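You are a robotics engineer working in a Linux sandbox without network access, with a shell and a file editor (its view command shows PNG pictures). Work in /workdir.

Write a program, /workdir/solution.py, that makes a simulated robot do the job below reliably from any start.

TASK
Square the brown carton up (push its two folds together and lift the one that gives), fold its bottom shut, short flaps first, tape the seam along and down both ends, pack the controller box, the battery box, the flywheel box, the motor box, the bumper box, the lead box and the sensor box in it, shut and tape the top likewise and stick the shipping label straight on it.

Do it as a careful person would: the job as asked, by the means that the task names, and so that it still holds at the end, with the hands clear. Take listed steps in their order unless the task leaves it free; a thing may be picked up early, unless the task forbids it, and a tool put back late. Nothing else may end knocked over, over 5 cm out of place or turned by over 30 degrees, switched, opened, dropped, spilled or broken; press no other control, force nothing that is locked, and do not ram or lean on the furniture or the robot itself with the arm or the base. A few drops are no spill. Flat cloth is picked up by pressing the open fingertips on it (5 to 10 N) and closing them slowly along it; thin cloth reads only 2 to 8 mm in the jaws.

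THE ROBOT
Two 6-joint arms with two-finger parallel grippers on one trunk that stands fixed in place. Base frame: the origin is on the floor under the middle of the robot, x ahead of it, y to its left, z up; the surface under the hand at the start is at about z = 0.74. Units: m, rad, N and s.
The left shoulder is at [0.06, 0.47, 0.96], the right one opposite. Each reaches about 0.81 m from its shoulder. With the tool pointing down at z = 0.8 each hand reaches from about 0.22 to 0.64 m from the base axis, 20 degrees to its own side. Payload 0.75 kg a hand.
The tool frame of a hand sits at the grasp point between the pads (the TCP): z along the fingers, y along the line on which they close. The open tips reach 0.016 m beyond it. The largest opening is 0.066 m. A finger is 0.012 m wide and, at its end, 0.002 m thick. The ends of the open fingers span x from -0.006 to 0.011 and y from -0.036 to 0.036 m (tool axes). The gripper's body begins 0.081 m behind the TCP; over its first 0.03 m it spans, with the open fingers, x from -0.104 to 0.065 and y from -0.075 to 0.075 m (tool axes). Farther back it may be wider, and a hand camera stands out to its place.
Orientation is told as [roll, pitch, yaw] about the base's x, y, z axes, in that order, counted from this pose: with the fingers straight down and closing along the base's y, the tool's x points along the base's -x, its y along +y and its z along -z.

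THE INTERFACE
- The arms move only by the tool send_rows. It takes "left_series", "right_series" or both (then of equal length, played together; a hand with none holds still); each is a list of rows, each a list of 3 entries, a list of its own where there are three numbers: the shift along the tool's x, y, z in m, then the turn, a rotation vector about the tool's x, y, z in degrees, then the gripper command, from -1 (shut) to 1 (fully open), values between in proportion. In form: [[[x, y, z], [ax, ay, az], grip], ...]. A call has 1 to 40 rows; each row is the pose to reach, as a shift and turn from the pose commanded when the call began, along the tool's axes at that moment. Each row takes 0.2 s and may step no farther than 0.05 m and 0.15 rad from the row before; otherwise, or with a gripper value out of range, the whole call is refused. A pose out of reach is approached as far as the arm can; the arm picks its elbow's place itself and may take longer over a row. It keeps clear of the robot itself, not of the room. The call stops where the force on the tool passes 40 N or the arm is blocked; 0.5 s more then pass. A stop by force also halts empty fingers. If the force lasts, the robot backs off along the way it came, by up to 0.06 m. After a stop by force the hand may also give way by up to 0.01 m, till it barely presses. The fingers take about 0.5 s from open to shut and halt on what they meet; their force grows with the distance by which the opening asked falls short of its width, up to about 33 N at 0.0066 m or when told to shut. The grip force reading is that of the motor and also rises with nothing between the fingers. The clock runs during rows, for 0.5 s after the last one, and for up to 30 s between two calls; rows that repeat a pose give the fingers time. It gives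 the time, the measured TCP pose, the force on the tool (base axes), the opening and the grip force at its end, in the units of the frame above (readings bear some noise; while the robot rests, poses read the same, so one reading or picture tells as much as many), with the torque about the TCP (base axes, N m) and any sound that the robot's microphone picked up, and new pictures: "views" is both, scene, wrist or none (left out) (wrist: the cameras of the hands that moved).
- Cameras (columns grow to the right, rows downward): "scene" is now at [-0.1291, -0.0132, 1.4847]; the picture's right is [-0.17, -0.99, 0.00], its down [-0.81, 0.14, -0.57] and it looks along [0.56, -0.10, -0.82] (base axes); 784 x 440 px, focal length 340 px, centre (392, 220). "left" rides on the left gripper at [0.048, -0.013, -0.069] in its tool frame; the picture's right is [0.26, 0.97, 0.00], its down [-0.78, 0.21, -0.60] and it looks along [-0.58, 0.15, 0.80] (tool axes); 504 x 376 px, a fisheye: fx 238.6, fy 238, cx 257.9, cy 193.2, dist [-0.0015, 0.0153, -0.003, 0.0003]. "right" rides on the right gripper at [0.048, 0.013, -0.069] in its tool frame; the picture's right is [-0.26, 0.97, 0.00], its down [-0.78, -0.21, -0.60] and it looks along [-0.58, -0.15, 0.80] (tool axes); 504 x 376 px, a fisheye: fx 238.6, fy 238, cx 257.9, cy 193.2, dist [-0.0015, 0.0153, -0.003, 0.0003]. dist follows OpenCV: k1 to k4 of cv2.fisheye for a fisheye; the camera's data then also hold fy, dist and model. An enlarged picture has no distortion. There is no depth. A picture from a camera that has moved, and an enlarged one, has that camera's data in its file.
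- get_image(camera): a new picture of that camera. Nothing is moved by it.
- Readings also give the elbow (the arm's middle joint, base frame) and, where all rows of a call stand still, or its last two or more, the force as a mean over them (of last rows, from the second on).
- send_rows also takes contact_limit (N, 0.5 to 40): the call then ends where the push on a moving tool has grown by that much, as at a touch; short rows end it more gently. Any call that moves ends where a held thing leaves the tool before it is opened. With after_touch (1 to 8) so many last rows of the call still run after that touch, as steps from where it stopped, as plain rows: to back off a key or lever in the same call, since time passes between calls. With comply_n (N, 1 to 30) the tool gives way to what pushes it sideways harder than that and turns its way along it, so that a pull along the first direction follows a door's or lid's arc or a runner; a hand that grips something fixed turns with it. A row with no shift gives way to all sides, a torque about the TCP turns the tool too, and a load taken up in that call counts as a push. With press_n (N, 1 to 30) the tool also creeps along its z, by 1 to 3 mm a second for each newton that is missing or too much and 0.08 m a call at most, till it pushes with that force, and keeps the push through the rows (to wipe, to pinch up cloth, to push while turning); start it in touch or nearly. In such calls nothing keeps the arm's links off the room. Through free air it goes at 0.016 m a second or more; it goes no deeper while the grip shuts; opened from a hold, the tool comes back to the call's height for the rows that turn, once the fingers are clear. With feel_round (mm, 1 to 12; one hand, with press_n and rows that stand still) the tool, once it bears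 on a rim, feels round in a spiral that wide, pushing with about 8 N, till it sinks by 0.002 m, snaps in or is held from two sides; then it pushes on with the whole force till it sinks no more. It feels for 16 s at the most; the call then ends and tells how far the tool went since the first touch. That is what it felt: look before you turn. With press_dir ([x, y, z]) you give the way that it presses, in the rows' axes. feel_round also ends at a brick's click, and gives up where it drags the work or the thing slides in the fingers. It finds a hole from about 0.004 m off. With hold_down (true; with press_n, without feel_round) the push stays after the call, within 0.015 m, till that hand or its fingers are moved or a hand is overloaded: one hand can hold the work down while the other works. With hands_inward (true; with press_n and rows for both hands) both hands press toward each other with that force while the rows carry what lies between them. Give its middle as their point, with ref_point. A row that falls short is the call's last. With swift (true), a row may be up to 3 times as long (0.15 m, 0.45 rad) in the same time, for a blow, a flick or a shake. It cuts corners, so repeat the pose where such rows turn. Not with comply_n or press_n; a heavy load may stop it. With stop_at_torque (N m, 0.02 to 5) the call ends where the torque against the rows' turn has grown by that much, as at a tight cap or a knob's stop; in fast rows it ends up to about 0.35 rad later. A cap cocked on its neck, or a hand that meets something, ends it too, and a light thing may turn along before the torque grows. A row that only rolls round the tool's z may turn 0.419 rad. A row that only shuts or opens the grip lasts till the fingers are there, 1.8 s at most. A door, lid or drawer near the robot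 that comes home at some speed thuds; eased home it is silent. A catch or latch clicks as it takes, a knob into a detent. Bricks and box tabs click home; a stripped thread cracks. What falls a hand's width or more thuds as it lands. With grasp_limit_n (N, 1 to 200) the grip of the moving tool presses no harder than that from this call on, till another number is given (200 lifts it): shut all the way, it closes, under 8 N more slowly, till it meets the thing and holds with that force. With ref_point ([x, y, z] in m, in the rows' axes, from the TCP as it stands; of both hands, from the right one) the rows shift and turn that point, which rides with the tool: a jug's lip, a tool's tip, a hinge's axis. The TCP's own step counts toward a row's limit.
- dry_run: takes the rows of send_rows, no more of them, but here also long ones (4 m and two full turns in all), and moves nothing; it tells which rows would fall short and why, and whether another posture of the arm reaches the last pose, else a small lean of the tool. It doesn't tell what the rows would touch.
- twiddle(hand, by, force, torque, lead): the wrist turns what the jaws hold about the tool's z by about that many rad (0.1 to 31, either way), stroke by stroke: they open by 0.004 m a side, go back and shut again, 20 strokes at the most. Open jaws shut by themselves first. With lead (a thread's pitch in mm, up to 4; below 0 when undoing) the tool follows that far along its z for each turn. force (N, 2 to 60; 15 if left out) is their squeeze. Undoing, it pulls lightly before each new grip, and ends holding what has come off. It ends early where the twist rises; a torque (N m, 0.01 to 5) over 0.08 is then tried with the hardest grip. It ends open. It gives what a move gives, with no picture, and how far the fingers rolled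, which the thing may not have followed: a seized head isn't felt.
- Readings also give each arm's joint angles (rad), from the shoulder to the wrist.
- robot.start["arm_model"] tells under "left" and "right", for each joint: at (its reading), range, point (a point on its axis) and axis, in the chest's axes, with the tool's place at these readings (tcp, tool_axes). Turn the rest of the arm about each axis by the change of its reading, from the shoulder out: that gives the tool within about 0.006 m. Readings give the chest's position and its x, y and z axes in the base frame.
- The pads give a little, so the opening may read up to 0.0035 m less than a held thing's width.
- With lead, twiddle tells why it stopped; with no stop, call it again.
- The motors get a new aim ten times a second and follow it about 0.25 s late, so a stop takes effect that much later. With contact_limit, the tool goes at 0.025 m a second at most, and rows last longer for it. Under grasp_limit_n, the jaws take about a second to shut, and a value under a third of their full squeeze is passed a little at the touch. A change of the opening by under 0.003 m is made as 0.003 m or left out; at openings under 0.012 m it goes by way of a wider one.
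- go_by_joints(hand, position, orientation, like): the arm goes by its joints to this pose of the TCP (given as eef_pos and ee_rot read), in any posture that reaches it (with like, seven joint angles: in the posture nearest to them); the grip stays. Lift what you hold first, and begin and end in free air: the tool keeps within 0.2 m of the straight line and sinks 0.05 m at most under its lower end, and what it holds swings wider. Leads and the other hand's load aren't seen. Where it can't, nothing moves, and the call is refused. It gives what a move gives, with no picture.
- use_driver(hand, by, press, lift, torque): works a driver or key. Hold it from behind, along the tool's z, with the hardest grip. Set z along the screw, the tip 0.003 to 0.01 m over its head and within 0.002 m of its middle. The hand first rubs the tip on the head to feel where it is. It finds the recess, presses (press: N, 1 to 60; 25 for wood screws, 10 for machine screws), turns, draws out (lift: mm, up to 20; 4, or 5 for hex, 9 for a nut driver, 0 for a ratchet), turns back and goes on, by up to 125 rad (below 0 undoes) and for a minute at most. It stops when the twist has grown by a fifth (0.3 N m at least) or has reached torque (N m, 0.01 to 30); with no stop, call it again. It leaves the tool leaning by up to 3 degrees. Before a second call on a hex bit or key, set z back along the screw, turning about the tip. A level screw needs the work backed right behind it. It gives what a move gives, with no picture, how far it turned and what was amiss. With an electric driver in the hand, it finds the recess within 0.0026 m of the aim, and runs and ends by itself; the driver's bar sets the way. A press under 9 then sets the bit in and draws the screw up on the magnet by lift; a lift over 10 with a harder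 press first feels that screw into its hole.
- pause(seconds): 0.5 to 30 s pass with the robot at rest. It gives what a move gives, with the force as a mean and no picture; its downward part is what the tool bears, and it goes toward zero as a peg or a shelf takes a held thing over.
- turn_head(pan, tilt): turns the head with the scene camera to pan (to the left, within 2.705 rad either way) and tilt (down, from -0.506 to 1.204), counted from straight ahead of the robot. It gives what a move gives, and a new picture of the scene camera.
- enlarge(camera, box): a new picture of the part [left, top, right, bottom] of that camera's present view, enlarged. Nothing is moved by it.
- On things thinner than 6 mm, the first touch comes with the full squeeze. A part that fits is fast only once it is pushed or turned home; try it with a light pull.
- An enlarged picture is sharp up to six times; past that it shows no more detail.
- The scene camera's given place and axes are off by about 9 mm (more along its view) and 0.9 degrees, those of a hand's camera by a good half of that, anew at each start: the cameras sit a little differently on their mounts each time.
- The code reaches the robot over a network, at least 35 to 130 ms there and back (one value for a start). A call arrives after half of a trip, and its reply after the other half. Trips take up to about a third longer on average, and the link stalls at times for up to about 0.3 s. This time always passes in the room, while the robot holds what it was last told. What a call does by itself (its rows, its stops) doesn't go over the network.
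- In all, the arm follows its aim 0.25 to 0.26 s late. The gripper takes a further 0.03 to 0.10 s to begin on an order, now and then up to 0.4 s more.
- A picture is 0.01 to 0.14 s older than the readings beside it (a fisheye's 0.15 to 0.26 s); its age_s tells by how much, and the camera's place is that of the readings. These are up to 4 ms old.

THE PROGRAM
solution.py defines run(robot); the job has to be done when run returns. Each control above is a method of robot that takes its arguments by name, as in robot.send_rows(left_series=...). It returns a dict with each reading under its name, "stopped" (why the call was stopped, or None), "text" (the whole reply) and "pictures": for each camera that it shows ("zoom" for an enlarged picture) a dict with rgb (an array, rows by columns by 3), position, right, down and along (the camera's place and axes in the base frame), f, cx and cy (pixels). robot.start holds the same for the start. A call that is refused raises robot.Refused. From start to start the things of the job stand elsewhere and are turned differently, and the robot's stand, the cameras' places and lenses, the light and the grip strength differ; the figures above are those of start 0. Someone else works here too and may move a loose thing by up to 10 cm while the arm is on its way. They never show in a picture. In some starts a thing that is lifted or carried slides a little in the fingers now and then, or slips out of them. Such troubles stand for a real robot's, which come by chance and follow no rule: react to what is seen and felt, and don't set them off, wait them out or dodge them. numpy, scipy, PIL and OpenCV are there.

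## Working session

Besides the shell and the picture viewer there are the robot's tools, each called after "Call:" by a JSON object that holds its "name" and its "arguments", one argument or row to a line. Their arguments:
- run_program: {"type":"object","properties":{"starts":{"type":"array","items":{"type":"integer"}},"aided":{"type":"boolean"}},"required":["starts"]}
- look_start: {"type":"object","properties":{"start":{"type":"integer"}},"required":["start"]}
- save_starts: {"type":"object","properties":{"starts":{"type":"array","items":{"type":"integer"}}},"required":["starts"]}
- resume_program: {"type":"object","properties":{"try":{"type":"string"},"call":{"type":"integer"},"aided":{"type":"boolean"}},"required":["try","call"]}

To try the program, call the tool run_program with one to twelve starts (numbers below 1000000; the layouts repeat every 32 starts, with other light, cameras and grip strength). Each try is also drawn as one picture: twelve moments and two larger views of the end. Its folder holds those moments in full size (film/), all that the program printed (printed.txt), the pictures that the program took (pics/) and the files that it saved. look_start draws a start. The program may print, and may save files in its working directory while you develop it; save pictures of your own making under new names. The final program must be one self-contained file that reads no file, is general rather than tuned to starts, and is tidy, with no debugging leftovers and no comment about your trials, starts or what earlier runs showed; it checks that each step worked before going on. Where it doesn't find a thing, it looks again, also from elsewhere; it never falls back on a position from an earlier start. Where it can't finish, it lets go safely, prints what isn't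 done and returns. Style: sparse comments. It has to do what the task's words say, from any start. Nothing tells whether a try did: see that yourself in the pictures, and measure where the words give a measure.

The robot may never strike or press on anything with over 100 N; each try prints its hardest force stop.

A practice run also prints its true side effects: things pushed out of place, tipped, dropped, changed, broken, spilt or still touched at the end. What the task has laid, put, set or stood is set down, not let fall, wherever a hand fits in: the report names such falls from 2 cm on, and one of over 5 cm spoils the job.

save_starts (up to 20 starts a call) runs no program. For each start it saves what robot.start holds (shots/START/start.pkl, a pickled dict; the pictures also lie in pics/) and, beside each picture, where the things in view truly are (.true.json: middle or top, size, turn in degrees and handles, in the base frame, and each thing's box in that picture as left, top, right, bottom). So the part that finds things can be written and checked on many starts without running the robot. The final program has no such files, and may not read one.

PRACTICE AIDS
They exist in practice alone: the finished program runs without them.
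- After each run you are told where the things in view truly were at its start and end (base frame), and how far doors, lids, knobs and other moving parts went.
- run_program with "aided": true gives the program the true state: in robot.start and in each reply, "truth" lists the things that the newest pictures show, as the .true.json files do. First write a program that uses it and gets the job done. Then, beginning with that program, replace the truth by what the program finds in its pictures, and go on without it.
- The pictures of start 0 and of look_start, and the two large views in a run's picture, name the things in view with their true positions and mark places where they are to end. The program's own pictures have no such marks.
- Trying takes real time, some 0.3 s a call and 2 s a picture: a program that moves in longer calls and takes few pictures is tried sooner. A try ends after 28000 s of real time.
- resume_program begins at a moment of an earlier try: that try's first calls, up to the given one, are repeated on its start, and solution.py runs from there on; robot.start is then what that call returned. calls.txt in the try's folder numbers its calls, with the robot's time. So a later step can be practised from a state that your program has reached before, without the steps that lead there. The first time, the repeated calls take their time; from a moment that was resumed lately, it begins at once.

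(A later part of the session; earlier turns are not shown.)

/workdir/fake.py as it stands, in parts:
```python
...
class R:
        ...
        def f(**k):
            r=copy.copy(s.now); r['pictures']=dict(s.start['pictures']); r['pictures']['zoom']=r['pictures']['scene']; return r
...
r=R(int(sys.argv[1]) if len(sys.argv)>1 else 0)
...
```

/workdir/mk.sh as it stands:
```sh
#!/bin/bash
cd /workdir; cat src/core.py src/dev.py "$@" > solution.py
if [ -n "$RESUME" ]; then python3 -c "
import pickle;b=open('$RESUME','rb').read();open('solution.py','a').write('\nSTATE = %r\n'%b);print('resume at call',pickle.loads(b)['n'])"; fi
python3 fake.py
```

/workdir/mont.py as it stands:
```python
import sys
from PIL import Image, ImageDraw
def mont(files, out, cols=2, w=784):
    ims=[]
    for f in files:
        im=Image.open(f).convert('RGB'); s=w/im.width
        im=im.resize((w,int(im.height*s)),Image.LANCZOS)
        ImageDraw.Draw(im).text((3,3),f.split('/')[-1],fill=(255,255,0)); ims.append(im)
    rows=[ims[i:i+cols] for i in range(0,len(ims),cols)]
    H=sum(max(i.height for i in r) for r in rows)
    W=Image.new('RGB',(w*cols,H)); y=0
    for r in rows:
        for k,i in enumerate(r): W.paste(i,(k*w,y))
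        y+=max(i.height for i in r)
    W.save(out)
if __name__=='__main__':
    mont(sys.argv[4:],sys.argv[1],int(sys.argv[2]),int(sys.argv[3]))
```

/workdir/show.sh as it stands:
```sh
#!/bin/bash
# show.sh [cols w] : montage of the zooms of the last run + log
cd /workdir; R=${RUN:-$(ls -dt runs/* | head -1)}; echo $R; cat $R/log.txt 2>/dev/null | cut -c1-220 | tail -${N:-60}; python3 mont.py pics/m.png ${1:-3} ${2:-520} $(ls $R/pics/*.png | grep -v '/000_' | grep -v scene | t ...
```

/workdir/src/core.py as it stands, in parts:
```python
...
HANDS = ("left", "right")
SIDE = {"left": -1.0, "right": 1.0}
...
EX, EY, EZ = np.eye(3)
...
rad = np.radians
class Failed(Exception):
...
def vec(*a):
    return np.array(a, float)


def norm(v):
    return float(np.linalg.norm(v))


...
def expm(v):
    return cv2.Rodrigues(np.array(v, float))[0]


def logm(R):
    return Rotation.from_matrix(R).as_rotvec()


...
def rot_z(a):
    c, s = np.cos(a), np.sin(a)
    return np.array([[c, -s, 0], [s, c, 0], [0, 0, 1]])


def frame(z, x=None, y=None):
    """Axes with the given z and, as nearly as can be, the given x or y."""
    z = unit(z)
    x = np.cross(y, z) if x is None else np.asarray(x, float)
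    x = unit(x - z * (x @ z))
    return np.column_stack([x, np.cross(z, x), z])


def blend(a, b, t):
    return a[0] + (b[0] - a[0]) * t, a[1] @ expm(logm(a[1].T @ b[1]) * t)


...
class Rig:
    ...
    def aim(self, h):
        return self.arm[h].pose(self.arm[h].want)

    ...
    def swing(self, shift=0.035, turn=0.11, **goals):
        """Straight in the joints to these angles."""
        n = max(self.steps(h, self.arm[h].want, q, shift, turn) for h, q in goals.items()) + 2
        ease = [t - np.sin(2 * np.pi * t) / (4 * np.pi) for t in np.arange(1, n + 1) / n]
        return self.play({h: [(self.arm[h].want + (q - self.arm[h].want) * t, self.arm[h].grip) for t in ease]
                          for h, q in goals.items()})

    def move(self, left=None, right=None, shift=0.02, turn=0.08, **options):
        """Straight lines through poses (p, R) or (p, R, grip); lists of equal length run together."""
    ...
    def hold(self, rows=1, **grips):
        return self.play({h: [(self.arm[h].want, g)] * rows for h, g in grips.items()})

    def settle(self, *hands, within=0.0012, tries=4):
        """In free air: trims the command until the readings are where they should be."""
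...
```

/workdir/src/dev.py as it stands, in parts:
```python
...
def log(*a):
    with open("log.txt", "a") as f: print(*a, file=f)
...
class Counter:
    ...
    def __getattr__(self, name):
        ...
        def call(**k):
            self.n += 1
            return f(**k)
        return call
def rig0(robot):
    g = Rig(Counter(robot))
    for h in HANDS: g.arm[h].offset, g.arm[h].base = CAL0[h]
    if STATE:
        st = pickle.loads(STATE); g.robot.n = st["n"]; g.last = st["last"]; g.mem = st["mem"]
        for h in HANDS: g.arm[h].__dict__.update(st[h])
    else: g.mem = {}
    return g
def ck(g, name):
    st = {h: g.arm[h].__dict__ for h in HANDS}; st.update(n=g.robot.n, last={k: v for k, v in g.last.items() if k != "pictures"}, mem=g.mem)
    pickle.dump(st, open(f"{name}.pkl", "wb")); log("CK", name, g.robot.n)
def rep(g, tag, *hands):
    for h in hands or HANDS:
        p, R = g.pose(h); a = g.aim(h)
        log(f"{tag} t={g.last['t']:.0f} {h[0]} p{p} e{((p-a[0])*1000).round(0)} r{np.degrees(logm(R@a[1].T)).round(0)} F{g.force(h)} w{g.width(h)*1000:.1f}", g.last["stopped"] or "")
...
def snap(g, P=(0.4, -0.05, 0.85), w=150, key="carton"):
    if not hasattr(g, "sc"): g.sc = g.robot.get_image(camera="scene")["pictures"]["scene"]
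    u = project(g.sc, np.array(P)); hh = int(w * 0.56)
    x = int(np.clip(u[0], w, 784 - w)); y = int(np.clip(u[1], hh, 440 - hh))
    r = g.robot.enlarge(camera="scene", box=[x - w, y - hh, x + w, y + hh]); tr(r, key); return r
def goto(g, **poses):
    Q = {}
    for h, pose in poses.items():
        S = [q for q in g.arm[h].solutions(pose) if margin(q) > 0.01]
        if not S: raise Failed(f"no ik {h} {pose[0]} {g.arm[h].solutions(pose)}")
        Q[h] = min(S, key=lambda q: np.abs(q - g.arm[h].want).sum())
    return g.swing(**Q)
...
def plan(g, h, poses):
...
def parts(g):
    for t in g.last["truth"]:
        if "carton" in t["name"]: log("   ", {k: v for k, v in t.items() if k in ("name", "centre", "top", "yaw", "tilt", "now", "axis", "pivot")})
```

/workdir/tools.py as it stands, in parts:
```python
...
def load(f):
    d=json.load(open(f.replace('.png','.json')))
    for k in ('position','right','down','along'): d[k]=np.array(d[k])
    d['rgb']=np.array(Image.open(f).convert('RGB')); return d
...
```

Call:
{"name": "resume_program", "arguments": {
  "try": "020_start0",
  "call": 50,
  "aided": true
}}

```text
start 0: the program ran to its end; ended at 168 s after 26 calls; force stops 1, the hardest at 41 N; side effects: none; picture: runs/022_start0/film.png
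truly, at the start (base frame, m): controller box middle [0.504, 0.351, 0.752], turned -90.0 degrees; brown carton inside top [0.357, -0.026, 0.828], turned -94.0 degrees; battery box middle [0.346, 0.275, 0.756], turned 169.0 degrees; flywheel box middle [0.573, -0.086, 0.75], turned 89.0 degrees; motor box middle [0.469, 0.225, 0.759], turned -131.0 degrees; bumper box middle [0.613, 0.326, 0.754], turned -10.0 degrees; lead box middle [0.589, -0.2, 0.753], turned 131.0 degrees; sensor box middle [0.63, 0.07, 0.751], turned 156.0 degrees; shipping label middle [0.682, -0.331, 0.815], turned -88.0 degrees; brown carton front bottom flap middle [0.308, -0.022, 0.742], turned to 0.0 degrees (shut 90.0, open 0.0); brown carton back bottom flap middle [0.295, -0.191, 0.752], turned to 0.0 degrees (shut 90.0, open 0.0); brown carton left bottom flap middle [0.315, 0.013, 0.749], turned to 0.0 degrees (shut 90.0, open 0.0); brown carton back wall middle [0.388, -0.199, 0.752], turned to 178.0 degrees (shut 90.0, open 0.0); brown carton left wall middle [0.404, 0.006, 0.749], turned to 2.0 degrees (shut 90.0, open 0.0); brown carton left top flap middle [0.494, -0.001, 0.749], turned to 0.0 degrees (shut 90.0, open 0.0); brown carton front top flap middle [0.495, -0.037, 0.742], turned to 0.0 degrees (shut 90.0, open 0.0)
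truly, at the end (base frame, m): brown carton middle [0.369, -0.019, 0.742], turned -108.0 degrees; controller box middle [0.504, 0.351, 0.752], turned -90.0 degrees; brown carton inside top [0.327, -0.004, 0.828], turned -108.0 degrees; battery box middle [0.346, 0.275, 0.756], turned 169.0 degrees; flywheel box middle [0.58, -0.087, 0.75], turned 82.0 degrees; motor box middle [0.469, 0.225, 0.759], turned -131.0 degrees; bumper box middle [0.613, 0.326, 0.754], turned -10.0 degrees; lead box middle [0.589, -0.2, 0.753], turned 131.0 degrees; sensor box middle [0.63, 0.07, 0.751], turned 156.0 degrees; shipping label middle [0.682, -0.331, 0.815], turned -88.0 degrees; brown carton back top flap middle [0.423, -0.152, 0.874], turned to 1.6 degrees (shut 90.0, open 0.0); brown carton back wall middle [0.334, -0.122, 0.876], turned to 130.1 degrees (shut 90.0, open 0.0); brown carton back bottom flap middle [0.245, -0.093, 0.875], turned to 1.3 degrees (shut 90.0, open 0.0); brown carton right top flap middle [0.398, -0.214, 0.807], turned to -0.0 degrees (shut 90.0, open 0.0); brown carton left wall middle [0.39, 0.045, 0.81], turned to 49.9 degrees (shut 90.0, open 0.0); brown carton left bottom flap middle [0.305, 0.073, 0.81], turned to -0.0 degrees (shut 90.0, open 0.0)
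truly, parts that move: brown carton front bottom flap turns from 90 (shut) to 0 (open) degrees: 0 at the start, 0 to 0.1 on the way, 0.1 at the end; brown carton back bottom flap turns from 90 (shut) to 0 (open) degrees: 0 at the start, 0 to 1.3 on the way, 1.3 at the end; brown carton left bottom flap turns from 90 (shut) to 0 (open) degrees: 0 at the start, 0 to 0 on the way, -0 at the end; brown carton back wall turns from 90 (shut) to 0 (open) degrees: 178 at the start, 45 to 178 on the way, 130.1 at the end; brown carton left wall turns from 90 (shut) to 0 (open) degrees: 2 at the start, 2 to 135 on the way, 49.9 at the end; brown carton left top flap turns from 90 (shut) to 0 (open) degrees: 0 at the start, -1 to 0 on the way, -1 at the end; brown carton front top flap turns from 90 (shut) to 0 (open) degrees: 0 at the start, 0 to 1.2 on the way, 1.2 at the end; brown carton right bottom flap turns from 90 (shut) to 0 (open) degrees: -0 at the start, -0 to -0 on the way, -0 at the end
```

```bash
cd /workdir; ./show.sh 3 520
```

```text
runs/022_start0
left 1 0.16 0.049 0.79
left -1 0.16 0.049 0.82
right 1 0.23 0.049 0.28
right -1 0.24 0.049 0.26
near t=131 l p[0.413 0.059 0.865] e[-1. -2.  1.] r[-0.  0. -0.] F[-2.6  1.4  1.5] w66.0 
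near t=131 r p[ 0.381 -0.219  0.868] e[2. 4. 4.] r[ 1. -0.  1.] F[-2.  -0.6  1.4] w65.9 
grip t=132 l p[0.426 0.059 0.865] e[14. 11.  1.] r[-0. -0.  3.] F[-2.7 16.4  4.7] w65.7 
grip t=132 r p[ 0.389 -0.216  0.868] e[ 9. -6.  4.] r[ 1. -0. -1.] F[ -5.7 -15.8   6.8] w65.1 
   T back b=0; back wall=90; brown carton:[0.415, -0.079, 0.742] y-98.0 t0; left b=-0; left t=-0; left wall=90; right b=-0; right t=-0; right wall=90
mid t=136 l p[0.44  0.032 0.942] e[ 5.  6. -1.] r[ 1. -0.  1.] F[-3.   3.5  1.9] w66.0 
mid t=136 r p[ 0.354 -0.219  0.939] e[ 0. -1. -4.] r[ 0.  1. -0.] F[ 0.  -2.9 -3.9] w66.0 
   T back t=0; back wall=111; brown carton:[0.373, -0.068, 0.769] y-101.0 t13; left t=-0; left wall=69; right b=-0; right t=-0; right wall=69
end t=141 l p[ 0.447 -0.019  0.93 ] e[0. 0. 0.] r[0. 0. 0.] F[-4.2  3.8  0. ] w66.0 stopped in row 18 (right hand): the force on the tool passed its limit at 41 N (the readings are from after the stop); the commanded pos
end t=141 r p[ 0.32  -0.216  0.926] e[0. 0. 0.] r[0. 0. 0.] F[-0.1 -0.8  2.7] w66.0 stopped in row 18 (right hand): the force on the tool passed its limit at 41 N (the readings are from after the stop); the commanded pos
   T back t=0; back wall=101; brown carton:[0.359, -0.046, 0.742] y-111.0 t0; left t=-0; left wall=79; right t=-0; right wall=79
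   T back t=2; back wall=115; brown carton:[0.369, -0.02, 0.742] y-109.0 t0; left t=-1; left wall=65; right t=-0; right wall=65
    {'name': 'brown carton', 'centre': [0.369, -0.02, 0.742], 'yaw': -109.0, 'tilt': 0}
    {'name': 'brown carton inside', 'top': [0.327, -0.006, 0.828], 'yaw': -109.0}
    {'name': 'brown carton left top flap', 'centre': [0.482, 0.033, 0.822], 'axis': [0.14, 0.41, -0.9], 'pivot': [0.441, 0.046, 0.821], 'now': -1.0}
    {'name': 'brown carton right wall', 'centre': [0.319, -0.17, 0.82], 'axis': [-0.95, 0.32, 0.0], 'pivot': [0.331, -0.134, 0.743], 'now': 64.6}
    {'name': 'brown carton left wall', 'centre': [0.397, 0.061, 0.821], 'axis': [-0.95, 0.32, 0.0], 'pivot': [0.384, 0.025, 0.897], 'now': 64.6}
    {'name': 'brown carton back top flap', 'centre': [0.435, -0.119, 0.898], 'axis': [0.32, 0.95, 0.0], 'pivot': [0.394, -0.105, 0.899], 'now': 1.5}
    {'name': 'brown carton back wall', 'centre': [0.346, -0.089, 0.899], 'axis': [-0.95, 0.32, 0.0], 'pivot': [0.308, -0.203, 0.897], 'now': 115.4}
    {'name': 'brown carton right top flap', 'centre': [0.405, -0.199, 0.82], 'axis': [-0.14, -0.41, 0.9], 'pivot': [0.364, -0.185, 0.82], 'now': -0.0}
CK stood 64
left 1 0.71 0.133 0.15
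left -1 -0.92 0.09 0.15
right 1 0.18 0.09 1.35
right -1 0.18 0.133 1.35
near t=158 l p[ 0.262 -0.046  0.9  ] e[ 2. -2. 13.] r[-1. -1.  0.] F[-0.8  3.4  0.6] w66.0 
near t=158 r p[ 0.442 -0.155  0.896] e[2. 1. 9.] r[-0. -1.  1.] F[ 6.1  2.8 -0.8] w66.0 
grip t=160 l p[ 0.273 -0.054  0.9  ] e[ 1. -2. 13.] r[-1. -1.  0.] F[-0.9  3.4  0.7] w66.0 
grip t=160 r p[ 0.429 -0.147  0.896] e[1. 2. 9.] r[ 0. -1.  0.] F[ 7.2  2.7 -1.6] w66.0 
   T back b=1; back t=2; back wall=130; brown carton:[0.369, -0.019, 0.742] y-108.0 t0; right b=-0; right t=-0; right wall=50
mid t=162 l p[ 0.302 -0.046  0.911] e[-0. -2. 10.] r[-1. -1.  0.] F[ 1.1 -4.2 -2.6] w66.0 
mid t=162 r p[ 0.427 -0.182  0.908] e[2. 2. 8.] r[ 0. -2.  1.] F[ 5.4  1.8 -0.9] w66.0 
   T back b=1; back t=2; back wall=130; brown carton:[0.369, -0.019, 0.742] y-108.0 t0; left b=-0; right t=-0; right wall=50
end t=164 l p[ 0.348 -0.046  0.902] e[ 3. -3. 18.] r[-2. -1.  0.] F[-0.5 -0.5  1. ] w66.0 
end t=164 r p[ 0.417 -0.215  0.892] e[2. 2. 8.] r[ 0. -1.  0.] F[0.9 0.5 1.2] w66.0 
   T back b=1; back t=2; back wall=130; brown carton:[0.369, -0.019, 0.742] y-108.0 t0; left wall=50; right t=-0; right wall=50
   T back b=1; back t=2; back wall=130; brown carton:[0.369, -0.019, 0.742] y-108.0 t0; left b=-0; left wall=50; right t=-0
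    {'name': 'brown carton', 'centre': [0.369, -0.019, 0.742], 'yaw': -108.0, 'tilt': 0}
    {'name': 'brown carton inside', 'top': [0.327, -0.004, 0.828], 'yaw': -108.0}
    {'name': 'brown carton back top flap', 'centre': [0.423, -0.152, 0.874], 'axis': [0.32, 0.95, 0.0], 'pivot': [0.382, -0.138, 0.876], 'now': 1.6}
    {'name': 'brown carton back wall', 'centre': [0.334, -0.122, 0.876], 'axis': [-0.95, 0.32, 0.0], 'pivot': [0.296, -0.236, 0.874], 'now': 130.1}
    {'name': 'brown carton back bottom flap', 'centre': [0.245, -0.093, 0.875], 'axis': [-0.32, -0.95, 0.0], 'pivot': [0.286, -0.106, 0.876], 'now': 1.3}
    {'name': 'brown carton right top flap', 'centre': [0.398, -0.214, 0.807], 'axis': [-0.2, -0.61, 0.76], 'pivot': [0.357, -0.2, 0.807], 'now': -0.0}
    {'name': 'brown carton left wall', 'centre': [0.39, 0.045, 0.81], 'axis': [-0.95, 0.32, 0.0], 'pivot': [0.372, -0.009, 0.874], 'now': 49.9}
    {'name': 'brown carton left bottom flap', 'centre': [0.305, 0.073, 0.81], 'axis': [-0.2, -0.61, 0.76], 'pivot': [0.346, 0.06, 0.81], 'now': -0.0}
CK yawed 76
```

View /workdir/pics/m.png

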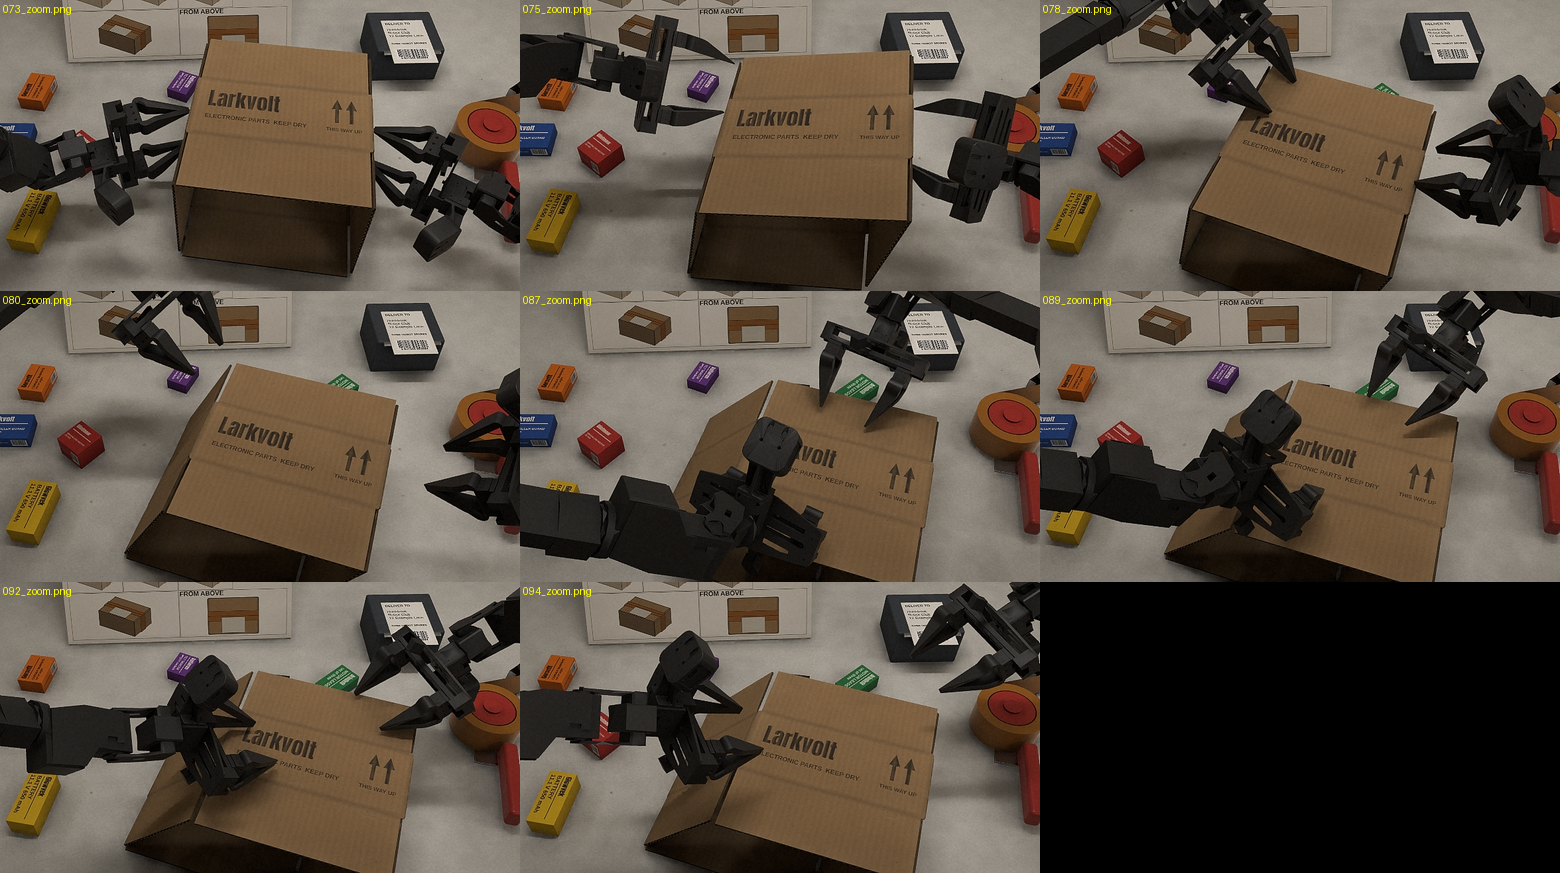

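```bash
cd /workdir
cat >> src/dev.py <<'E'
def dirs(deg): return vec(np.cos(rad(deg)), np.sin(rad(deg)), 0)
def T(g, n): return [t for t in g.last["truth"] if t["name"] == "brown carton " + n][0]
E
cat > exp/e16.py <<'E'
def run(robot):
    g = rig0(robot); robot = g.robot
    p, R = g.aim("right"); g.move(right=(p + 0.12 * EZ + vec(0, -0.04, 0), R))
    u = dirs(-97); v = np.cross(EZ, u)
    c0 = vec(0.403, -0.082, 0.829); c1 = vec(0.35, -0.085, 0.8765)
    def hand(h, c, turn, back, k, grip, yaw=0):
        Y = rot_z(yaw)
        Q = Y @ expm(-u * rad(turn))
        z = Y @ (v * np.cos(rad(k)) - EZ * np.sin(rad(k)))
        return (c + Q @ (SIDE[h] * 0.122 * u - (0.108 + back) * v), frame(z, x=Y @ expm(-u * rad(k)) @ (-EZ)), grip)
    def both(*a, **k): return {h: hand(h, *a, **k) for h in HANDS}
    g.hold(left=0.6, right=0.6)
    P = both(c0 + 0.13 * EZ, 0, 0.075, 35, 0.6); goto(g, **{h: P[h][:2] for h in HANDS})
    g.move(**both(c0, 0, 0.06, 15, 0.6)); g.move(**both(c0, 0, 0, 10, 0.6), shift=0.01); g.settle(*HANDS); rep(g, "at"); snap(g)
    g.move(**both(c0, 0, 0, 10, -0.3)); g.hold(3, left=-1, right=-1); rep(g, "grip"); snap(g)
    def go(L):
        P = [both(c0 + (c1 - c0) * vec(1, 1, 0) * t / 90 + EZ * dz, t, 0, 10 + t * 85 / 90, -1) for t, dz in L]
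        g.move(**{h: [p[h] for p in P] for h in HANDS}, shift=0.012); rep(g, f"t{L[-1][0]}"); snap(g)
    go([(0, 0.03), (10, 0.06), (20, 0.08)])
    go([(t, 0.095) for t in (30, 40, 50, 60)])
    go([(70, 0.09), (80, 0.08), (90, 0.07)])
    go([(90, 0.047)]); g.settle(*HANDS)
    g.hold(3, left=0.3, right=0.3); snap(g)
    P = both(c1, 90, 0.06, 90, 0.3); g.move(**P); snap(g); parts(g); ck(g, "stood")
E
RESUME=runs/020_start0/square.pkl ./mk.sh exp/e16.py
```

```text
resume at call 50
Traceback (most recent call last):
  File "/workdir/fake.py", line 31, in <module>
    try: S['run'](r); print('fake ok',r.n,'calls',round(r.now['t']),'s')
         ~~~~~~~~^^^
  File "<string>", line 413, in run
  File "<string>", line 410, in go
  File "<string>", line 239, in move
Failed: the left hand cannot reach [0.352 0.039 1.015]
```

```bash
cd /workdir; cat >> src/dev.py <<'E'
def dense(P, shift=0.02, turn=0.1):
    out = [P[0][:2]]
    for a, b in zip(P, P[1:]):
        n = max(1, int(np.ceil(max(norm(a[0] - b[0]) / shift, norm(logm(a[1].T @ b[1])) / turn))))
        out += [blend(a, b, k / n) for k in range(1, n + 1)]
    return out
def enter(g, **paths):
    Q = {}
    for h, P in paths.items():
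        m, qs = plan(g, h, dense(P))
        log("plan", h, round(m, 2), None if qs is None else (np.array(qs).min(0), np.array(qs).max(0)))
        if m < 0: raise Failed(f"no path {h} {m}")
        Q[h] = qs[0]
    return g.swing(**Q)
E
cat > exp/e16.py <<'E'
def run(robot):
    g = rig0(robot); robot = g.robot
    p, R = g.aim("right"); g.move(right=(p + 0.12 * EZ + vec(0, -0.04, 0), R))
    u = dirs(-97); v = np.cross(EZ, u)
    c0 = vec(0.403, -0.082, 0.829); c1 = vec(0.35, -0.085, 0.8765)
    def hand(h, c, turn, back, k, grip):
        Q = expm(-u * rad(turn))
        z = v * np.cos(rad(k)) - EZ * np.sin(rad(k))
        return (c + Q @ (SIDE[h] * 0.122 * u - (0.108 + back) * v), frame(z, y=-u), grip)
    def both(*a, **k): return {h: hand(h, *a, **k) for h in HANDS}
    def leg(L): return [both(c0 + (c1 - c0) * vec(1, 1, 0) * t / 90 + EZ * dz, t, 0, 10 + t * 85 / 90, -1) for t, dz in L]
    S = [[both(c0 + 0.13 * EZ, 0, 0.075, 35, 0.6), both(c0, 0, 0.06, 15, 0.6), both(c0, 0, 0, 10, 0.6)],
         leg([(0, 0.03), (10, 0.06), (20, 0.08)]), leg([(t, 0.095) for t in (30, 40, 50, 60)]), leg([(70, 0.09), (80, 0.08), (90, 0.07)]), leg([(90, 0.047)]), [both(c1, 90, 0.05, 85, 0.3)]]
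    g.hold(left=0.6, right=0.6)
    enter(g, **{h: [p[h] for s in S for p in s] for h in HANDS})
    for i, s in enumerate(S):
        g.move(**{h: [p[h] for p in s] for h in HANDS}, shift=0.012)
        if i in (0, 4): g.settle(*HANDS)
        if i == 0: g.hold(3, left=-1, right=-1)
        if i == 4: g.hold(3, left=0.3, right=0.3)
        rep(g, f"s{i}"); snap(g)
    parts(g); ck(g, "stood")
E
RESUME=runs/020_start0/square.pkl ./mk.sh exp/e16.py; grep plan /tmp/fake/log.txt
```

```text
resume at call 50
fake ok 19 calls 148 s
plan left 0.3 (array([ 0.905,  0.237,  0.56 , -1.685,  1.029,  0.829]), array([1.538, 0.774, 1.983, 0.125, 1.894, 2.683]))
plan right 0.1 (array([ 0.723, -0.106,  1.598, -1.481,  1.157,  0.886]), array([1.658, 0.69 , 2.28 , 0.079, 1.486, 2.951]))
```

Call:
{"name": "resume_program", "arguments": {
  "try": "020_start0",
  "call": 50,
  "aided": true
}}

```text
start 0: the program ran to its end; ended at 147 s after 26 calls; force stops 0; side effects: none; picture: runs/023_start0/film.png
truly, at the start (base frame, m): controller box middle [0.504, 0.351, 0.752], turned -90.0 degrees; brown carton inside top [0.357, -0.026, 0.828], turned -94.0 degrees; battery box middle [0.346, 0.275, 0.756], turned 169.0 degrees; flywheel box middle [0.573, -0.086, 0.75], turned 89.0 degrees; motor box middle [0.469, 0.225, 0.759], turned -131.0 degrees; bumper box middle [0.613, 0.326, 0.754], turned -10.0 degrees; lead box middle [0.589, -0.2, 0.753], turned 131.0 degrees; sensor box middle [0.63, 0.07, 0.751], turned 156.0 degrees; shipping label middle [0.682, -0.331, 0.815], turned -88.0 degrees; brown carton front bottom flap middle [0.308, -0.022, 0.742], turned to 0.0 degrees (shut 90.0, open 0.0); brown carton back bottom flap middle [0.295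, -0.191, 0.752], turned to 0.0 degrees (shut 90.0, open 0.0); brown carton left bottom flap middle [0.315, 0.013, 0.749], turned to 0.0 degrees (shut 90.0, open 0.0); brown carton back wall middle [0.388, -0.199, 0.752], turned to 178.0 degrees (shut 90.0, open 0.0); brown carton left wall middle [0.404, 0.006, 0.749], turned to 2.0 degrees (shut 90.0, open 0.0); brown carton left top flap middle [0.494, -0.001, 0.749], turned to 0.0 degrees (shut 90.0, open 0.0); brown carton front top flap middle [0.495, -0.037, 0.742], turned to 0.0 degrees (shut 90.0, open 0.0)
truly, at the end (base frame, m): brown carton middle [0.403, -0.082, 0.742], turned -97.0 degrees; controller box middle [0.504, 0.351, 0.752], turned -90.0 degrees; battery box middle [0.346, 0.275, 0.756], turned 169.0 degrees; flywheel box middle [0.576, -0.086, 0.75], turned 84.0 degrees; motor box middle [0.469, 0.225, 0.759], turned -131.0 degrees; bumper box middle [0.613, 0.326, 0.754], turned -10.0 degrees; lead box middle [0.589, -0.2, 0.753], turned 131.0 degrees; sensor box middle [0.63, 0.07, 0.751], turned 156.0 degrees; shipping label middle [0.682, -0.331, 0.815], turned -88.0 degrees; brown carton back bottom flap middle [0.31, -0.07, 0.915], turned to 0.0 degrees (shut 90.0, open 0.0); brown carton back wall middle [0.403, -0.081, 0.915], turned to 89.7 degrees (shut 90.0, open 0.0); brown carton left bottom flap middle [0.329, 0.05, 0.829], turned to -0.0 degrees (shut 90.0, open 0.0); brown carton right bottom flap middle [0.299, -0.192, 0.829], turned to -0.0 degrees (shut 90.0, open 0.0); brown carton left wall middle [0.418, 0.039, 0.829], turned to 90.3 degrees (shut 90.0, open 0.0); brown carton right wall middle [0.389, -0.203, 0.829], turned to 90.3 degrees (shut 90.0, open 0.0);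 brown carton back top flap middle [0.497, -0.092, 0.915], turned to 0.0 degrees (shut 90.0, open 0.0)
truly, parts that move: brown carton front bottom flap turns from 90 (shut) to 0 (open) degrees: 0 at the start, 0 to 0.1 on the way, 0.1 at the end; brown carton back bottom flap turns from 90 (shut) to 0 (open) degrees: 0 at the start, 0 to 0 on the way, 0 at the end; brown carton left bottom flap turns from 90 (shut) to 0 (open) degrees: 0 at the start, 0 to 0 on the way, -0 at the end; brown carton back wall turns from 90 (shut) to 0 (open) degrees: 178 at the start, 89.7 to 178 on the way, 89.7 at the end; brown carton left wall turns from 90 (shut) to 0 (open) degrees: 2 at the start, 2 to 90.3 on the way, 90.3 at the end; brown carton left top flap turns from 90 (shut) to 0 (open) degrees: 0 at the start, 0 to 0 on the way, -0 at the end; brown carton front top flap turns from 90 (shut) to 0 (open) degrees: 0 at the start, 0 to 0 on the way, 0 at the end; brown carton right wall turns from 90 (shut) to 0 (open) degrees: 90.3 at the start, 90.3 to 90.3 on the way, 90.3 at the end
```

```bash
cd /workdir; ./show.sh 3 520
```

```text
runs/023_start0
plan left 0.3 (array([ 0.905,  0.237,  0.56 , -1.685,  1.029,  0.829]), array([1.538, 0.774, 1.983, 0.125, 1.894, 2.683]))
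plan right 0.1 (array([ 0.723, -0.106,  1.598, -1.481,  1.157,  0.886]), array([1.658, 0.69 , 2.28 , 0.079, 1.486, 2.951]))
s0 t=132 l p[0.251 0.06  0.868] e[-60.   8.  39.] r[ 1.  9. -0.] F[-2.2  2.2  4. ] w0.0 
s0 t=132 r p[ 0.22  -0.168  0.871] e[-61.  22.  42.] r[4. 9. 1.] F[-0.3  0.6  1.1] w0.0 
   T back b=0; back wall=90; brown carton:[0.403, -0.082, 0.742] y-97.0 t0; front b=0; left b=-0; left t=-0; left wall=90; right b=-0; right wall=90
s1 t=135 l p[0.291 0.055 0.977] e[-14.   4.  31.] r[5. 9. 5.] F[ 0.1 -1.1 -0.8] w0.0 
s1 t=135 r p[ 0.252 -0.18   0.987] e[-24.  11.  41.] r[ 1.  8. -4.] F[ 0.1  1.2 -1.9] w0.0 
   T back b=0; back t=0; back wall=90; brown carton:[0.403, -0.082, 0.742] y-97.0 t0; left b=-0; left t=-0; left wall=90; right b=-0; right wall=90
s2 t=138 l p[0.327 0.061 1.027] e[-2. 17.  9.] r[11. 13.  7.] F[-2.   4.2 -1.3] w0.0 
s2 t=138 r p[ 0.289 -0.206  1.036] e[-11.  -8.  19.] r[-5. 13. -6.] F[-1.5 -2.2 -2.4] w0.0 
   T back b=0; back t=0; back wall=90; brown carton:[0.403, -0.082, 0.742] y-97.0 t0; left b=-0; left t=-0; left wall=90; right b=-0; right wall=90
s3 t=140 l p[0.343 0.059 1.013] e[-22.  23.   6.] r[11.  5.  6.] F[-2.5  3.6 -1.7] w0.0 
s3 t=140 r p[ 0.309 -0.217  1.02 ] e[-27. -11.  13.] r[-7. 10. -5.] F[-2.2 -2.3 -1.5] w0.0 
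   T back b=0; back t=0; back wall=90; brown carton:[0.403, -0.082, 0.742] y-97.0 t0; left b=-0; left t=-0; left wall=90; right b=-0; right wall=90
s4 t=146 l p[0.344 0.049 0.985] e[-20.  13.   1.] r[ 5.  4. -2.] F[ 2.7 -1.3  0.6] w42.5 
s4 t=146 r p[ 0.318 -0.209  0.989] e[-17.  -3.   5.] r[-1.  4.  1.] F[2.4 3.1 0.1] w43.2 
   T back b=0; back t=0; back wall=90; brown carton:[0.403, -0.082, 0.742] y-97.0 t0; left b=-0; left wall=90; right b=-0; right t=-0; right wall=90
s5 t=147 l p[0.353 0.041 1.041] e[-12.   5.   7.] r[ 5.  3. -1.] F[-0.5  1.8 -1.7] w42.5 
s5 t=147 r p[ 0.329 -0.204  1.047] e[-6.  2. 13.] r[-1.  4. -0.] F[ 0.5  0.3 -1.3] w43.2 
   T back b=0; back t=0; back wall=90; brown carton:[0.403, -0.082, 0.742] y-97.0 t0; left b=-0; left t=-0; left wall=90; right b=-0; right wall=90
    {'name': 'brown carton', 'centre': [0.403, -0.082, 0.742], 'yaw': -97.0, 'tilt': 0}
    {'name': 'brown carton back bottom flap', 'centre': [0.31, -0.07, 0.915], 'axis': [-0.12, -0.99, 0.0], 'pivot': [0.353, -0.075, 0.915], 'now': 0.0}
    {'name': 'brown carton back wall', 'centre': [0.403, -0.081, 0.915], 'axis': [-0.99, 0.12, 0.0], 'pivot': [0.389, -0.2, 0.913], 'now': 89.7}
    {'name': 'brown carton left bottom flap', 'centre': [0.329, 0.05, 0.829], 'axis': [0.0, 0.01, 1.0], 'pivot': [0.372, 0.045, 0.829], 'now': -0.0}
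    {'name': 'brown carton right bottom flap', 'centre': [0.299, -0.192, 0.829], 'axis': [0.0, -0.01, -1.0], 'pivot': [0.342, -0.197, 0.829], 'now': -0.0}
    {'name': 'brown carton left wall', 'centre': [0.418, 0.039, 0.829], 'axis': [-0.99, 0.12, 0.0], 'pivot': [0.418, 0.038, 0.914], 'now': 90.3}
    {'name': 'brown carton right wall', 'centre': [0.389, -0.203, 0.829], 'axis': [-0.99, 0.12, 0.0], 'pivot': [0.389, -0.201, 0.743], 'now': 90.3}
    {'name': 'brown carton back top flap', 'centre': [0.497, -0.092, 0.915], 'axis': [0.12, 0.99, 0.0], 'pivot': [0.454, -0.087, 0.915], 'now': 0.0}
    {'name': 'brown carton left top flap', 'centre': [0.507, 0.028, 0.829], 'axis': [0.0, -0.01, -1.0], 'pivot': [0.464, 0.034, 0.829], 'now': -0.0}
CK stood 76
```

View /workdir/pics/m.png

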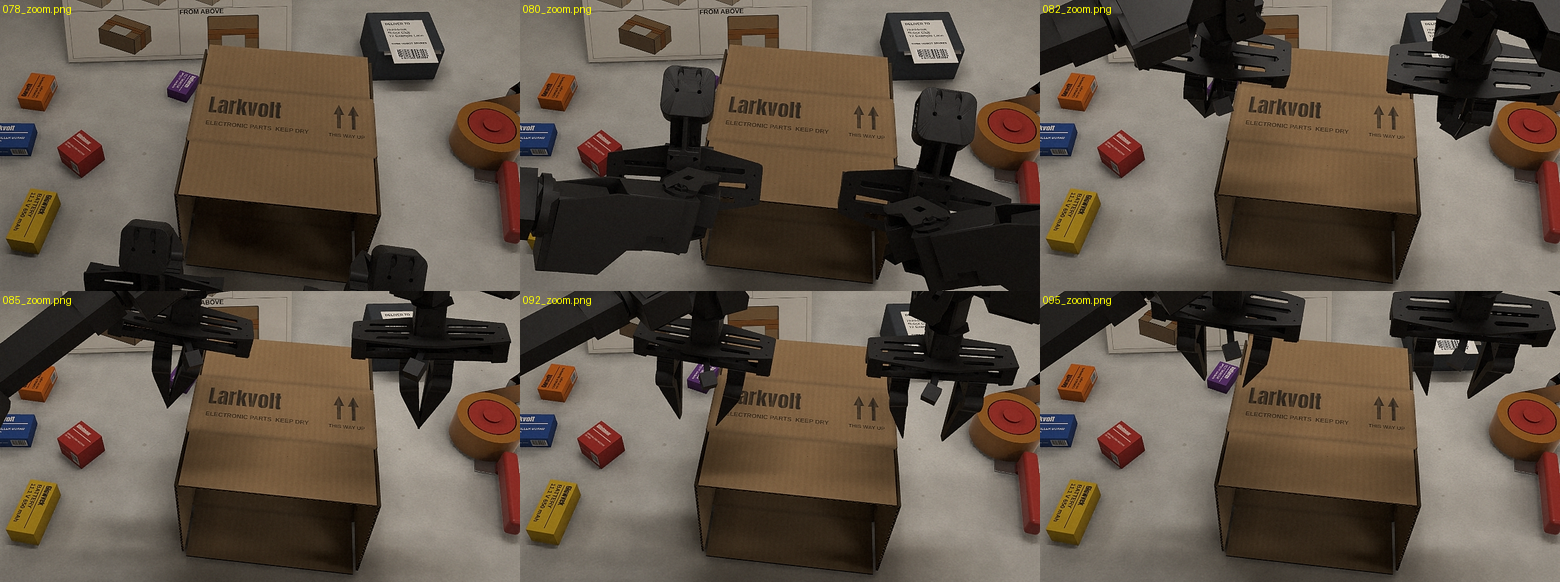

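```bash
cd /workdir; ls runs/023_start0; tail -28 runs/023_start0/calls.txt | cut -c1-400; cat runs/023_start0/printed.txt | head; python3 - <<'E'
import pickle
s=pickle.load(open('/workdir/shots/0/start.pkl','rb'))
print(s.keys()); print(s['text'][:1500])
E
```

```text
calls.txt
film
film.png
log.txt
pics
printed.txt
solution.py
stood.pkl
49 93.8 s pause
50 114.3 s pause
51 116.3 s send_rows
52 117.5 s send_rows
53 124.4 s send_rows
54 127.0 s send_rows
55 127.7 s send_rows
56 128.5 s send_rows
57 129.3 s send_rows
58 130.0 s send_rows
59 131.6 s send_rows
60 131.6 s get_image
61 131.7 s enlarge
62 134.7 s send_rows
63 134.7 s enlarge
64 137.7 s send_rows
65 137.7 s enlarge
66 139.7 s send_rows
67 139.8 s enlarge
68 140.8 s send_rows
69 141.8 s send_rows
70 142.6 s send_rows
71 143.4 s send_rows
72 144.2 s send_rows
73 145.5 s send_rows
74 145.5 s enlarge
75 147.1 s send_rows
76 147.2 s enlarge
dict_keys(['stopped', 'text', 't', 'left_eef_pos', 'left_ee_rot', 'left_force', 'left_ft_torque', 'left_grip_width', 'left_gripper_force', 'left_joint angles', 'left_elbow', 'right_eef_pos', 'right_ee_rot', 'right_force', 'right_ft_torque', 'right_grip_width', 'right_gripper_force', 'right_joint angles', 'right_elbow', 'chest position', 'chest axes', 'head pan, tilt', 'pictures', 'arm_model'])
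t: 0.0
left_eef_pos: [0.3099, 0.1722, 1.0811]
left_ee_rot: [0.007, 0.005, -0.002]
left_force: [-0.7, 0.3, -0.5]
left_ft_torque: [0.01, 0.0, 0.01]
left_grip_width: 0.066
left_gripper_force: 0.0
left_joint angles: [0.873, 0.11, 0.0, 1.363, 0.0, 1.679, 0.869]
left_elbow: [0.1191, 0.3989, 1.2519]
right_eef_pos: [0.2771, -0.0865, 1.0564]
right_ee_rot: [-0.01, 0.005, 0.0]
right_force: [-0.6, 0.7, 0.0]
right_ft_torque: [0.04, 0.01, 0.03]
right_grip_width: 0.066
right_gripper_force: 0.0
right_joint angles: [1.056, 0.295, 0.0, 1.185, 0.0, 1.672, 1.056]
right_elbow: [0.1309, -0.3438, 1.23]
chest position: [0.0001, 0.0001, 0.9599]
chest axes: [[1.0, 0.0, 0.0], [0.0, 1.0, 0.0], [0.0, 0.0, 1.0]]
head pan, tilt: [-0.169, 0.965]
```

```bash
cd /workdir; python3 - <<'E'
s=open('src/dev.py').read()
s=s.replace("""            return f(**k)
""","""            r = f(**k)
            for line in r.get("text", "").split("\\n"):
                if line.strip() and not line.startswith(("t:", "left_", "right_", "chest", "head", "truth")) and "png" not in line and name not in ("enlarge", "get_image"): log(f"   #{self.n} {name}: {line[:400]}")
            return r
""")
open('src/dev.py','w').write(s)
s=open('exp/e16.py').read()
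s=s.replace("    for i, s in enumerate(S):","    rep(g, 'entered')\n    for i, s in enumerate(S[:1]):")
open('exp/e16b.py','w').write(s)
E
RESUME=runs/020_start0/square.pkl ./mk.sh exp/e16b.py
```

```text
resume at call 50
fake ok 9 calls 133 s
```

Call:
{"name": "resume_program", "arguments": {
  "try": "020_start0",
  "call": 50
}}

```text
start 0: the program crashed; ended at 132 s after 11 calls; force stops 0; side effects: none; picture: runs/024_start0/film.png
truly, at the start (base frame, m): controller box middle [0.504, 0.351, 0.752], turned -90.0 degrees; brown carton inside top [0.357, -0.026, 0.828], turned -94.0 degrees; battery box middle [0.346, 0.275, 0.756], turned 169.0 degrees; flywheel box middle [0.573, -0.086, 0.75], turned 89.0 degrees; motor box middle [0.469, 0.225, 0.759], turned -131.0 degrees; bumper box middle [0.613, 0.326, 0.754], turned -10.0 degrees; lead box middle [0.589, -0.2, 0.753], turned 131.0 degrees; sensor box middle [0.63, 0.07, 0.751], turned 156.0 degrees; shipping label middle [0.682, -0.331, 0.815], turned -88.0 degrees; brown carton front bottom flap middle [0.308, -0.022, 0.742], turned to 0.0 degrees (shut 90.0, open 0.0); brown carton back bottom flap middle [0.295, -0.191, 0.752], turned to 0.0 degrees (shut 90.0, open 0.0); brown carton left bottom flap middle [0.315, 0.013, 0.749], turned to 0.0 degrees (shut 90.0, open 0.0); brown carton back wall middle [0.388, -0.199, 0.752], turned to 178.0 degrees (shut 90.0, open 0.0); brown carton left wall middle [0.404, 0.006, 0.749], turned to 2.0 degrees (shut 90.0, open 0.0); brown carton left top flap middle [0.494, -0.001, 0.749], turned to 0.0 degrees (shut 90.0, open 0.0); brown carton front top flap middle [0.495, -0.037, 0.742], turned to 0.0 degrees (shut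 90.0, open 0.0)
truly, at the end (base frame, m): brown carton middle [0.403, -0.082, 0.742], turned -97.0 degrees; controller box middle [0.504, 0.351, 0.752], turned -90.0 degrees; brown carton inside top [0.359, -0.077, 0.828], turned -97.0 degrees; battery box middle [0.346, 0.275, 0.756], turned 169.0 degrees; flywheel box middle [0.576, -0.086, 0.75], turned 84.0 degrees; motor box middle [0.469, 0.225, 0.759], turned -131.0 degrees; bumper box middle [0.613, 0.326, 0.754], turned -10.0 degrees; lead box middle [0.589, -0.2, 0.753], turned 131.0 degrees; sensor box middle [0.63, 0.07, 0.751], turned 156.0 degrees; shipping label middle [0.682, -0.331, 0.815], turned -88.0 degrees; brown carton left bottom flap middle [0.329, 0.05, 0.829], turned to -0.0 degrees (shut 90.0, open 0.0); brown carton right bottom flap middle [0.299, -0.192, 0.829], turned to -0.0 degrees (shut 90.0, open 0.0); brown carton back bottom flap middle [0.31, -0.07, 0.915], turned to 0.0 degrees (shut 90.0, open 0.0); brown carton left wall middle [0.418, 0.039, 0.829], turned to 90.3 degrees (shut 90.0, open 0.0); brown carton right wall middle [0.389, -0.203, 0.829], turned to 90.3 degrees (shut 90.0, open 0.0); brown carton front bottom flap middle [0.31, -0.071, 0.742], turned to 0.1 degrees (shut 90.0, open 0.0)
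truly, parts that move: brown carton front bottom flap turns from 90 (shut) to 0 (open) degrees: 0 at the start, 0 to 0.1 on the way, 0.1 at the end; brown carton back bottom flap turns from 90 (shut) to 0 (open) degrees: 0 at the start, 0 to 0 on the way, 0 at the end; brown carton left bottom flap turns from 90 (shut) to 0 (open) degrees: 0 at the start, 0 to 0 on the way, -0 at the end; brown carton back wall turns from 90 (shut) to 0 (open) degrees: 178 at the start, 89.7 to 178 on the way, 89.7 at the end; brown carton left wall turns from 90 (shut) to 0 (open) degrees: 2 at the start, 2 to 90.3 on the way, 90.3 at the end; brown carton left top flap turns from 90 (shut) to 0 (open) degrees: 0 at the start, 0 to 0 on the way, -0 at the end; brown carton front top flap turns from 90 (shut) to 0 (open) degrees: 0 at the start, 0 to 0 on the way, 0 at the end; brown carton right wall turns from 90 (shut) to 0 (open) degrees: 90.3 at the start, 90.3 to 90.3 on the way, 90.3 at the end
Traceback (most recent call last):
  File "solution.py", line 432, in run
    parts(g); ck(g, "stood")
    ~~~~~^^^
  File "solution.py", line 392, in parts
    for t in g.last["truth"]:
             ~~~~~~^^^^^^^^^
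KeyError: 'truth'
```

```bash
cd /workdir; cat $(ls -dt runs/* | head -1)/log.txt | cut -c1-500 | head -30
```

```text
   #51 send_rows: right joints allow a turn about the tool's z of: [0.873, -5.061]
   #52 send_rows: left joints allow a turn about the tool's z of: [1.396, -4.538]
   #52 send_rows: right joints allow a turn about the tool's z of: [0.873, -5.061]
plan left 0.3 (array([ 0.905,  0.237,  0.56 , -1.685,  1.029,  0.829]), array([1.538, 0.774, 1.983, 0.125, 1.894, 2.683]))
plan right 0.1 (array([ 0.723, -0.106,  1.598, -1.481,  1.157,  0.886]), array([1.658, 0.69 , 2.28 , 0.079, 1.486, 2.951]))
   #53 send_rows: left joints allow a turn about the tool's z of: [5.061, -1.047]
   #53 send_rows: right joints allow a turn about the tool's z of: [0.698, -5.236]
entered t=124 l p[0.237 0.062 0.957] e[ 1.  1. -2.] r[ 1. -0. -0.] F[-0.2 -0.7  1.7] w53.0 
entered t=124 r p[ 0.209 -0.177  0.964] e[2. 3. 5.] r[ 1. -1. -0.] F[0.  1.  1.1] w53.0 
   #54 send_rows: left hand out of reach, approached as far as the arm can: row 10 (row 10: the arm would meet the robot's body; short by 0.011 m and 0.035 rad)
   #54 send_rows: right hand out of reach, approached as far as the arm can: row 10 (row 10: the arm would meet the robot's body; short by 0.011 m and 0.035 rad)
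   #54 send_rows: left joints allow a turn about the tool's z of: [0.0, -0.524]
   #54 send_rows: right joints allow a turn about the tool's z of: [0.175, 0.0]
   #55 send_rows: left hand out of reach, approached as far as the arm can: row 1 (row 1: the arm would meet the robot's body; short by 0.015 m and 0.052 rad)
   #55 send_rows: right hand out of reach, approached as far as the arm can: row 1 (row 1: the arm would meet the robot's body; short by 0.015 m and 0.052 rad)
   #55 send_rows: left joints allow a turn about the tool's z of: [0.0, -0.524]
   #55 send_rows: right joints allow a turn about the tool's z of: [0.175, 0.0]
   #56 send_rows: left joints allow a turn about the tool's z of: [0.0, -0.524]
   #56 send_rows: right joints allow a turn about the tool's z of: [0.175, -0.698]
   #57 send_rows: left joints allow a turn about the tool's z of: [0.0, -0.524]
   #57 send_rows: right joints allow a turn about the tool's z of: [0.175, 0.0]
   #58 send_rows: left joints allow a turn about the tool's z of: [0.0, -0.524]
   #58 send_rows: right joints allow a turn about the tool's z of: [0.175, 0.0]
   #59 send_rows: left joints allow a turn about the tool's z of: [0.0, -0.524]
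   #59 send_rows: right joints allow a turn about the tool's z of: [0.175, 0.0]
s0 t=132 l p[0.25  0.061 0.868] e[-60.   8.  39.] r[ 1.  9. -0.] F[-1.3  3.3  4.6] w0.0 
s0 t=132 r p[ 0.22  -0.172  0.87 ] e[-61.  18.  41.] r[3. 8. 1.] F[-0.3  1.2  0.8] w0.0 
   T 
```

```bash
cd /workdir; ls runs/024_start0/film; python3 -c "
from PIL import Image
import glob
f=sorted(glob.glob('runs/024_start0/film/*.png'))
print([(x,Image.open(x).size) for x in f[-3:]])"
```

```text
00_94s.png
01_94s.png
02_114s.png
03_114s.png
04_125s.png
05_125s.png
06_132s.png
07_132s.png
08_132s.png
09_132s.png
10_132s.png
11_132s.png
[('runs/024_start0/film/09_132s.png', (640, 400)), ('runs/024_start0/film/10_132s.png', (640, 400)), ('runs/024_start0/film/11_132s.png', (640, 400))]
```

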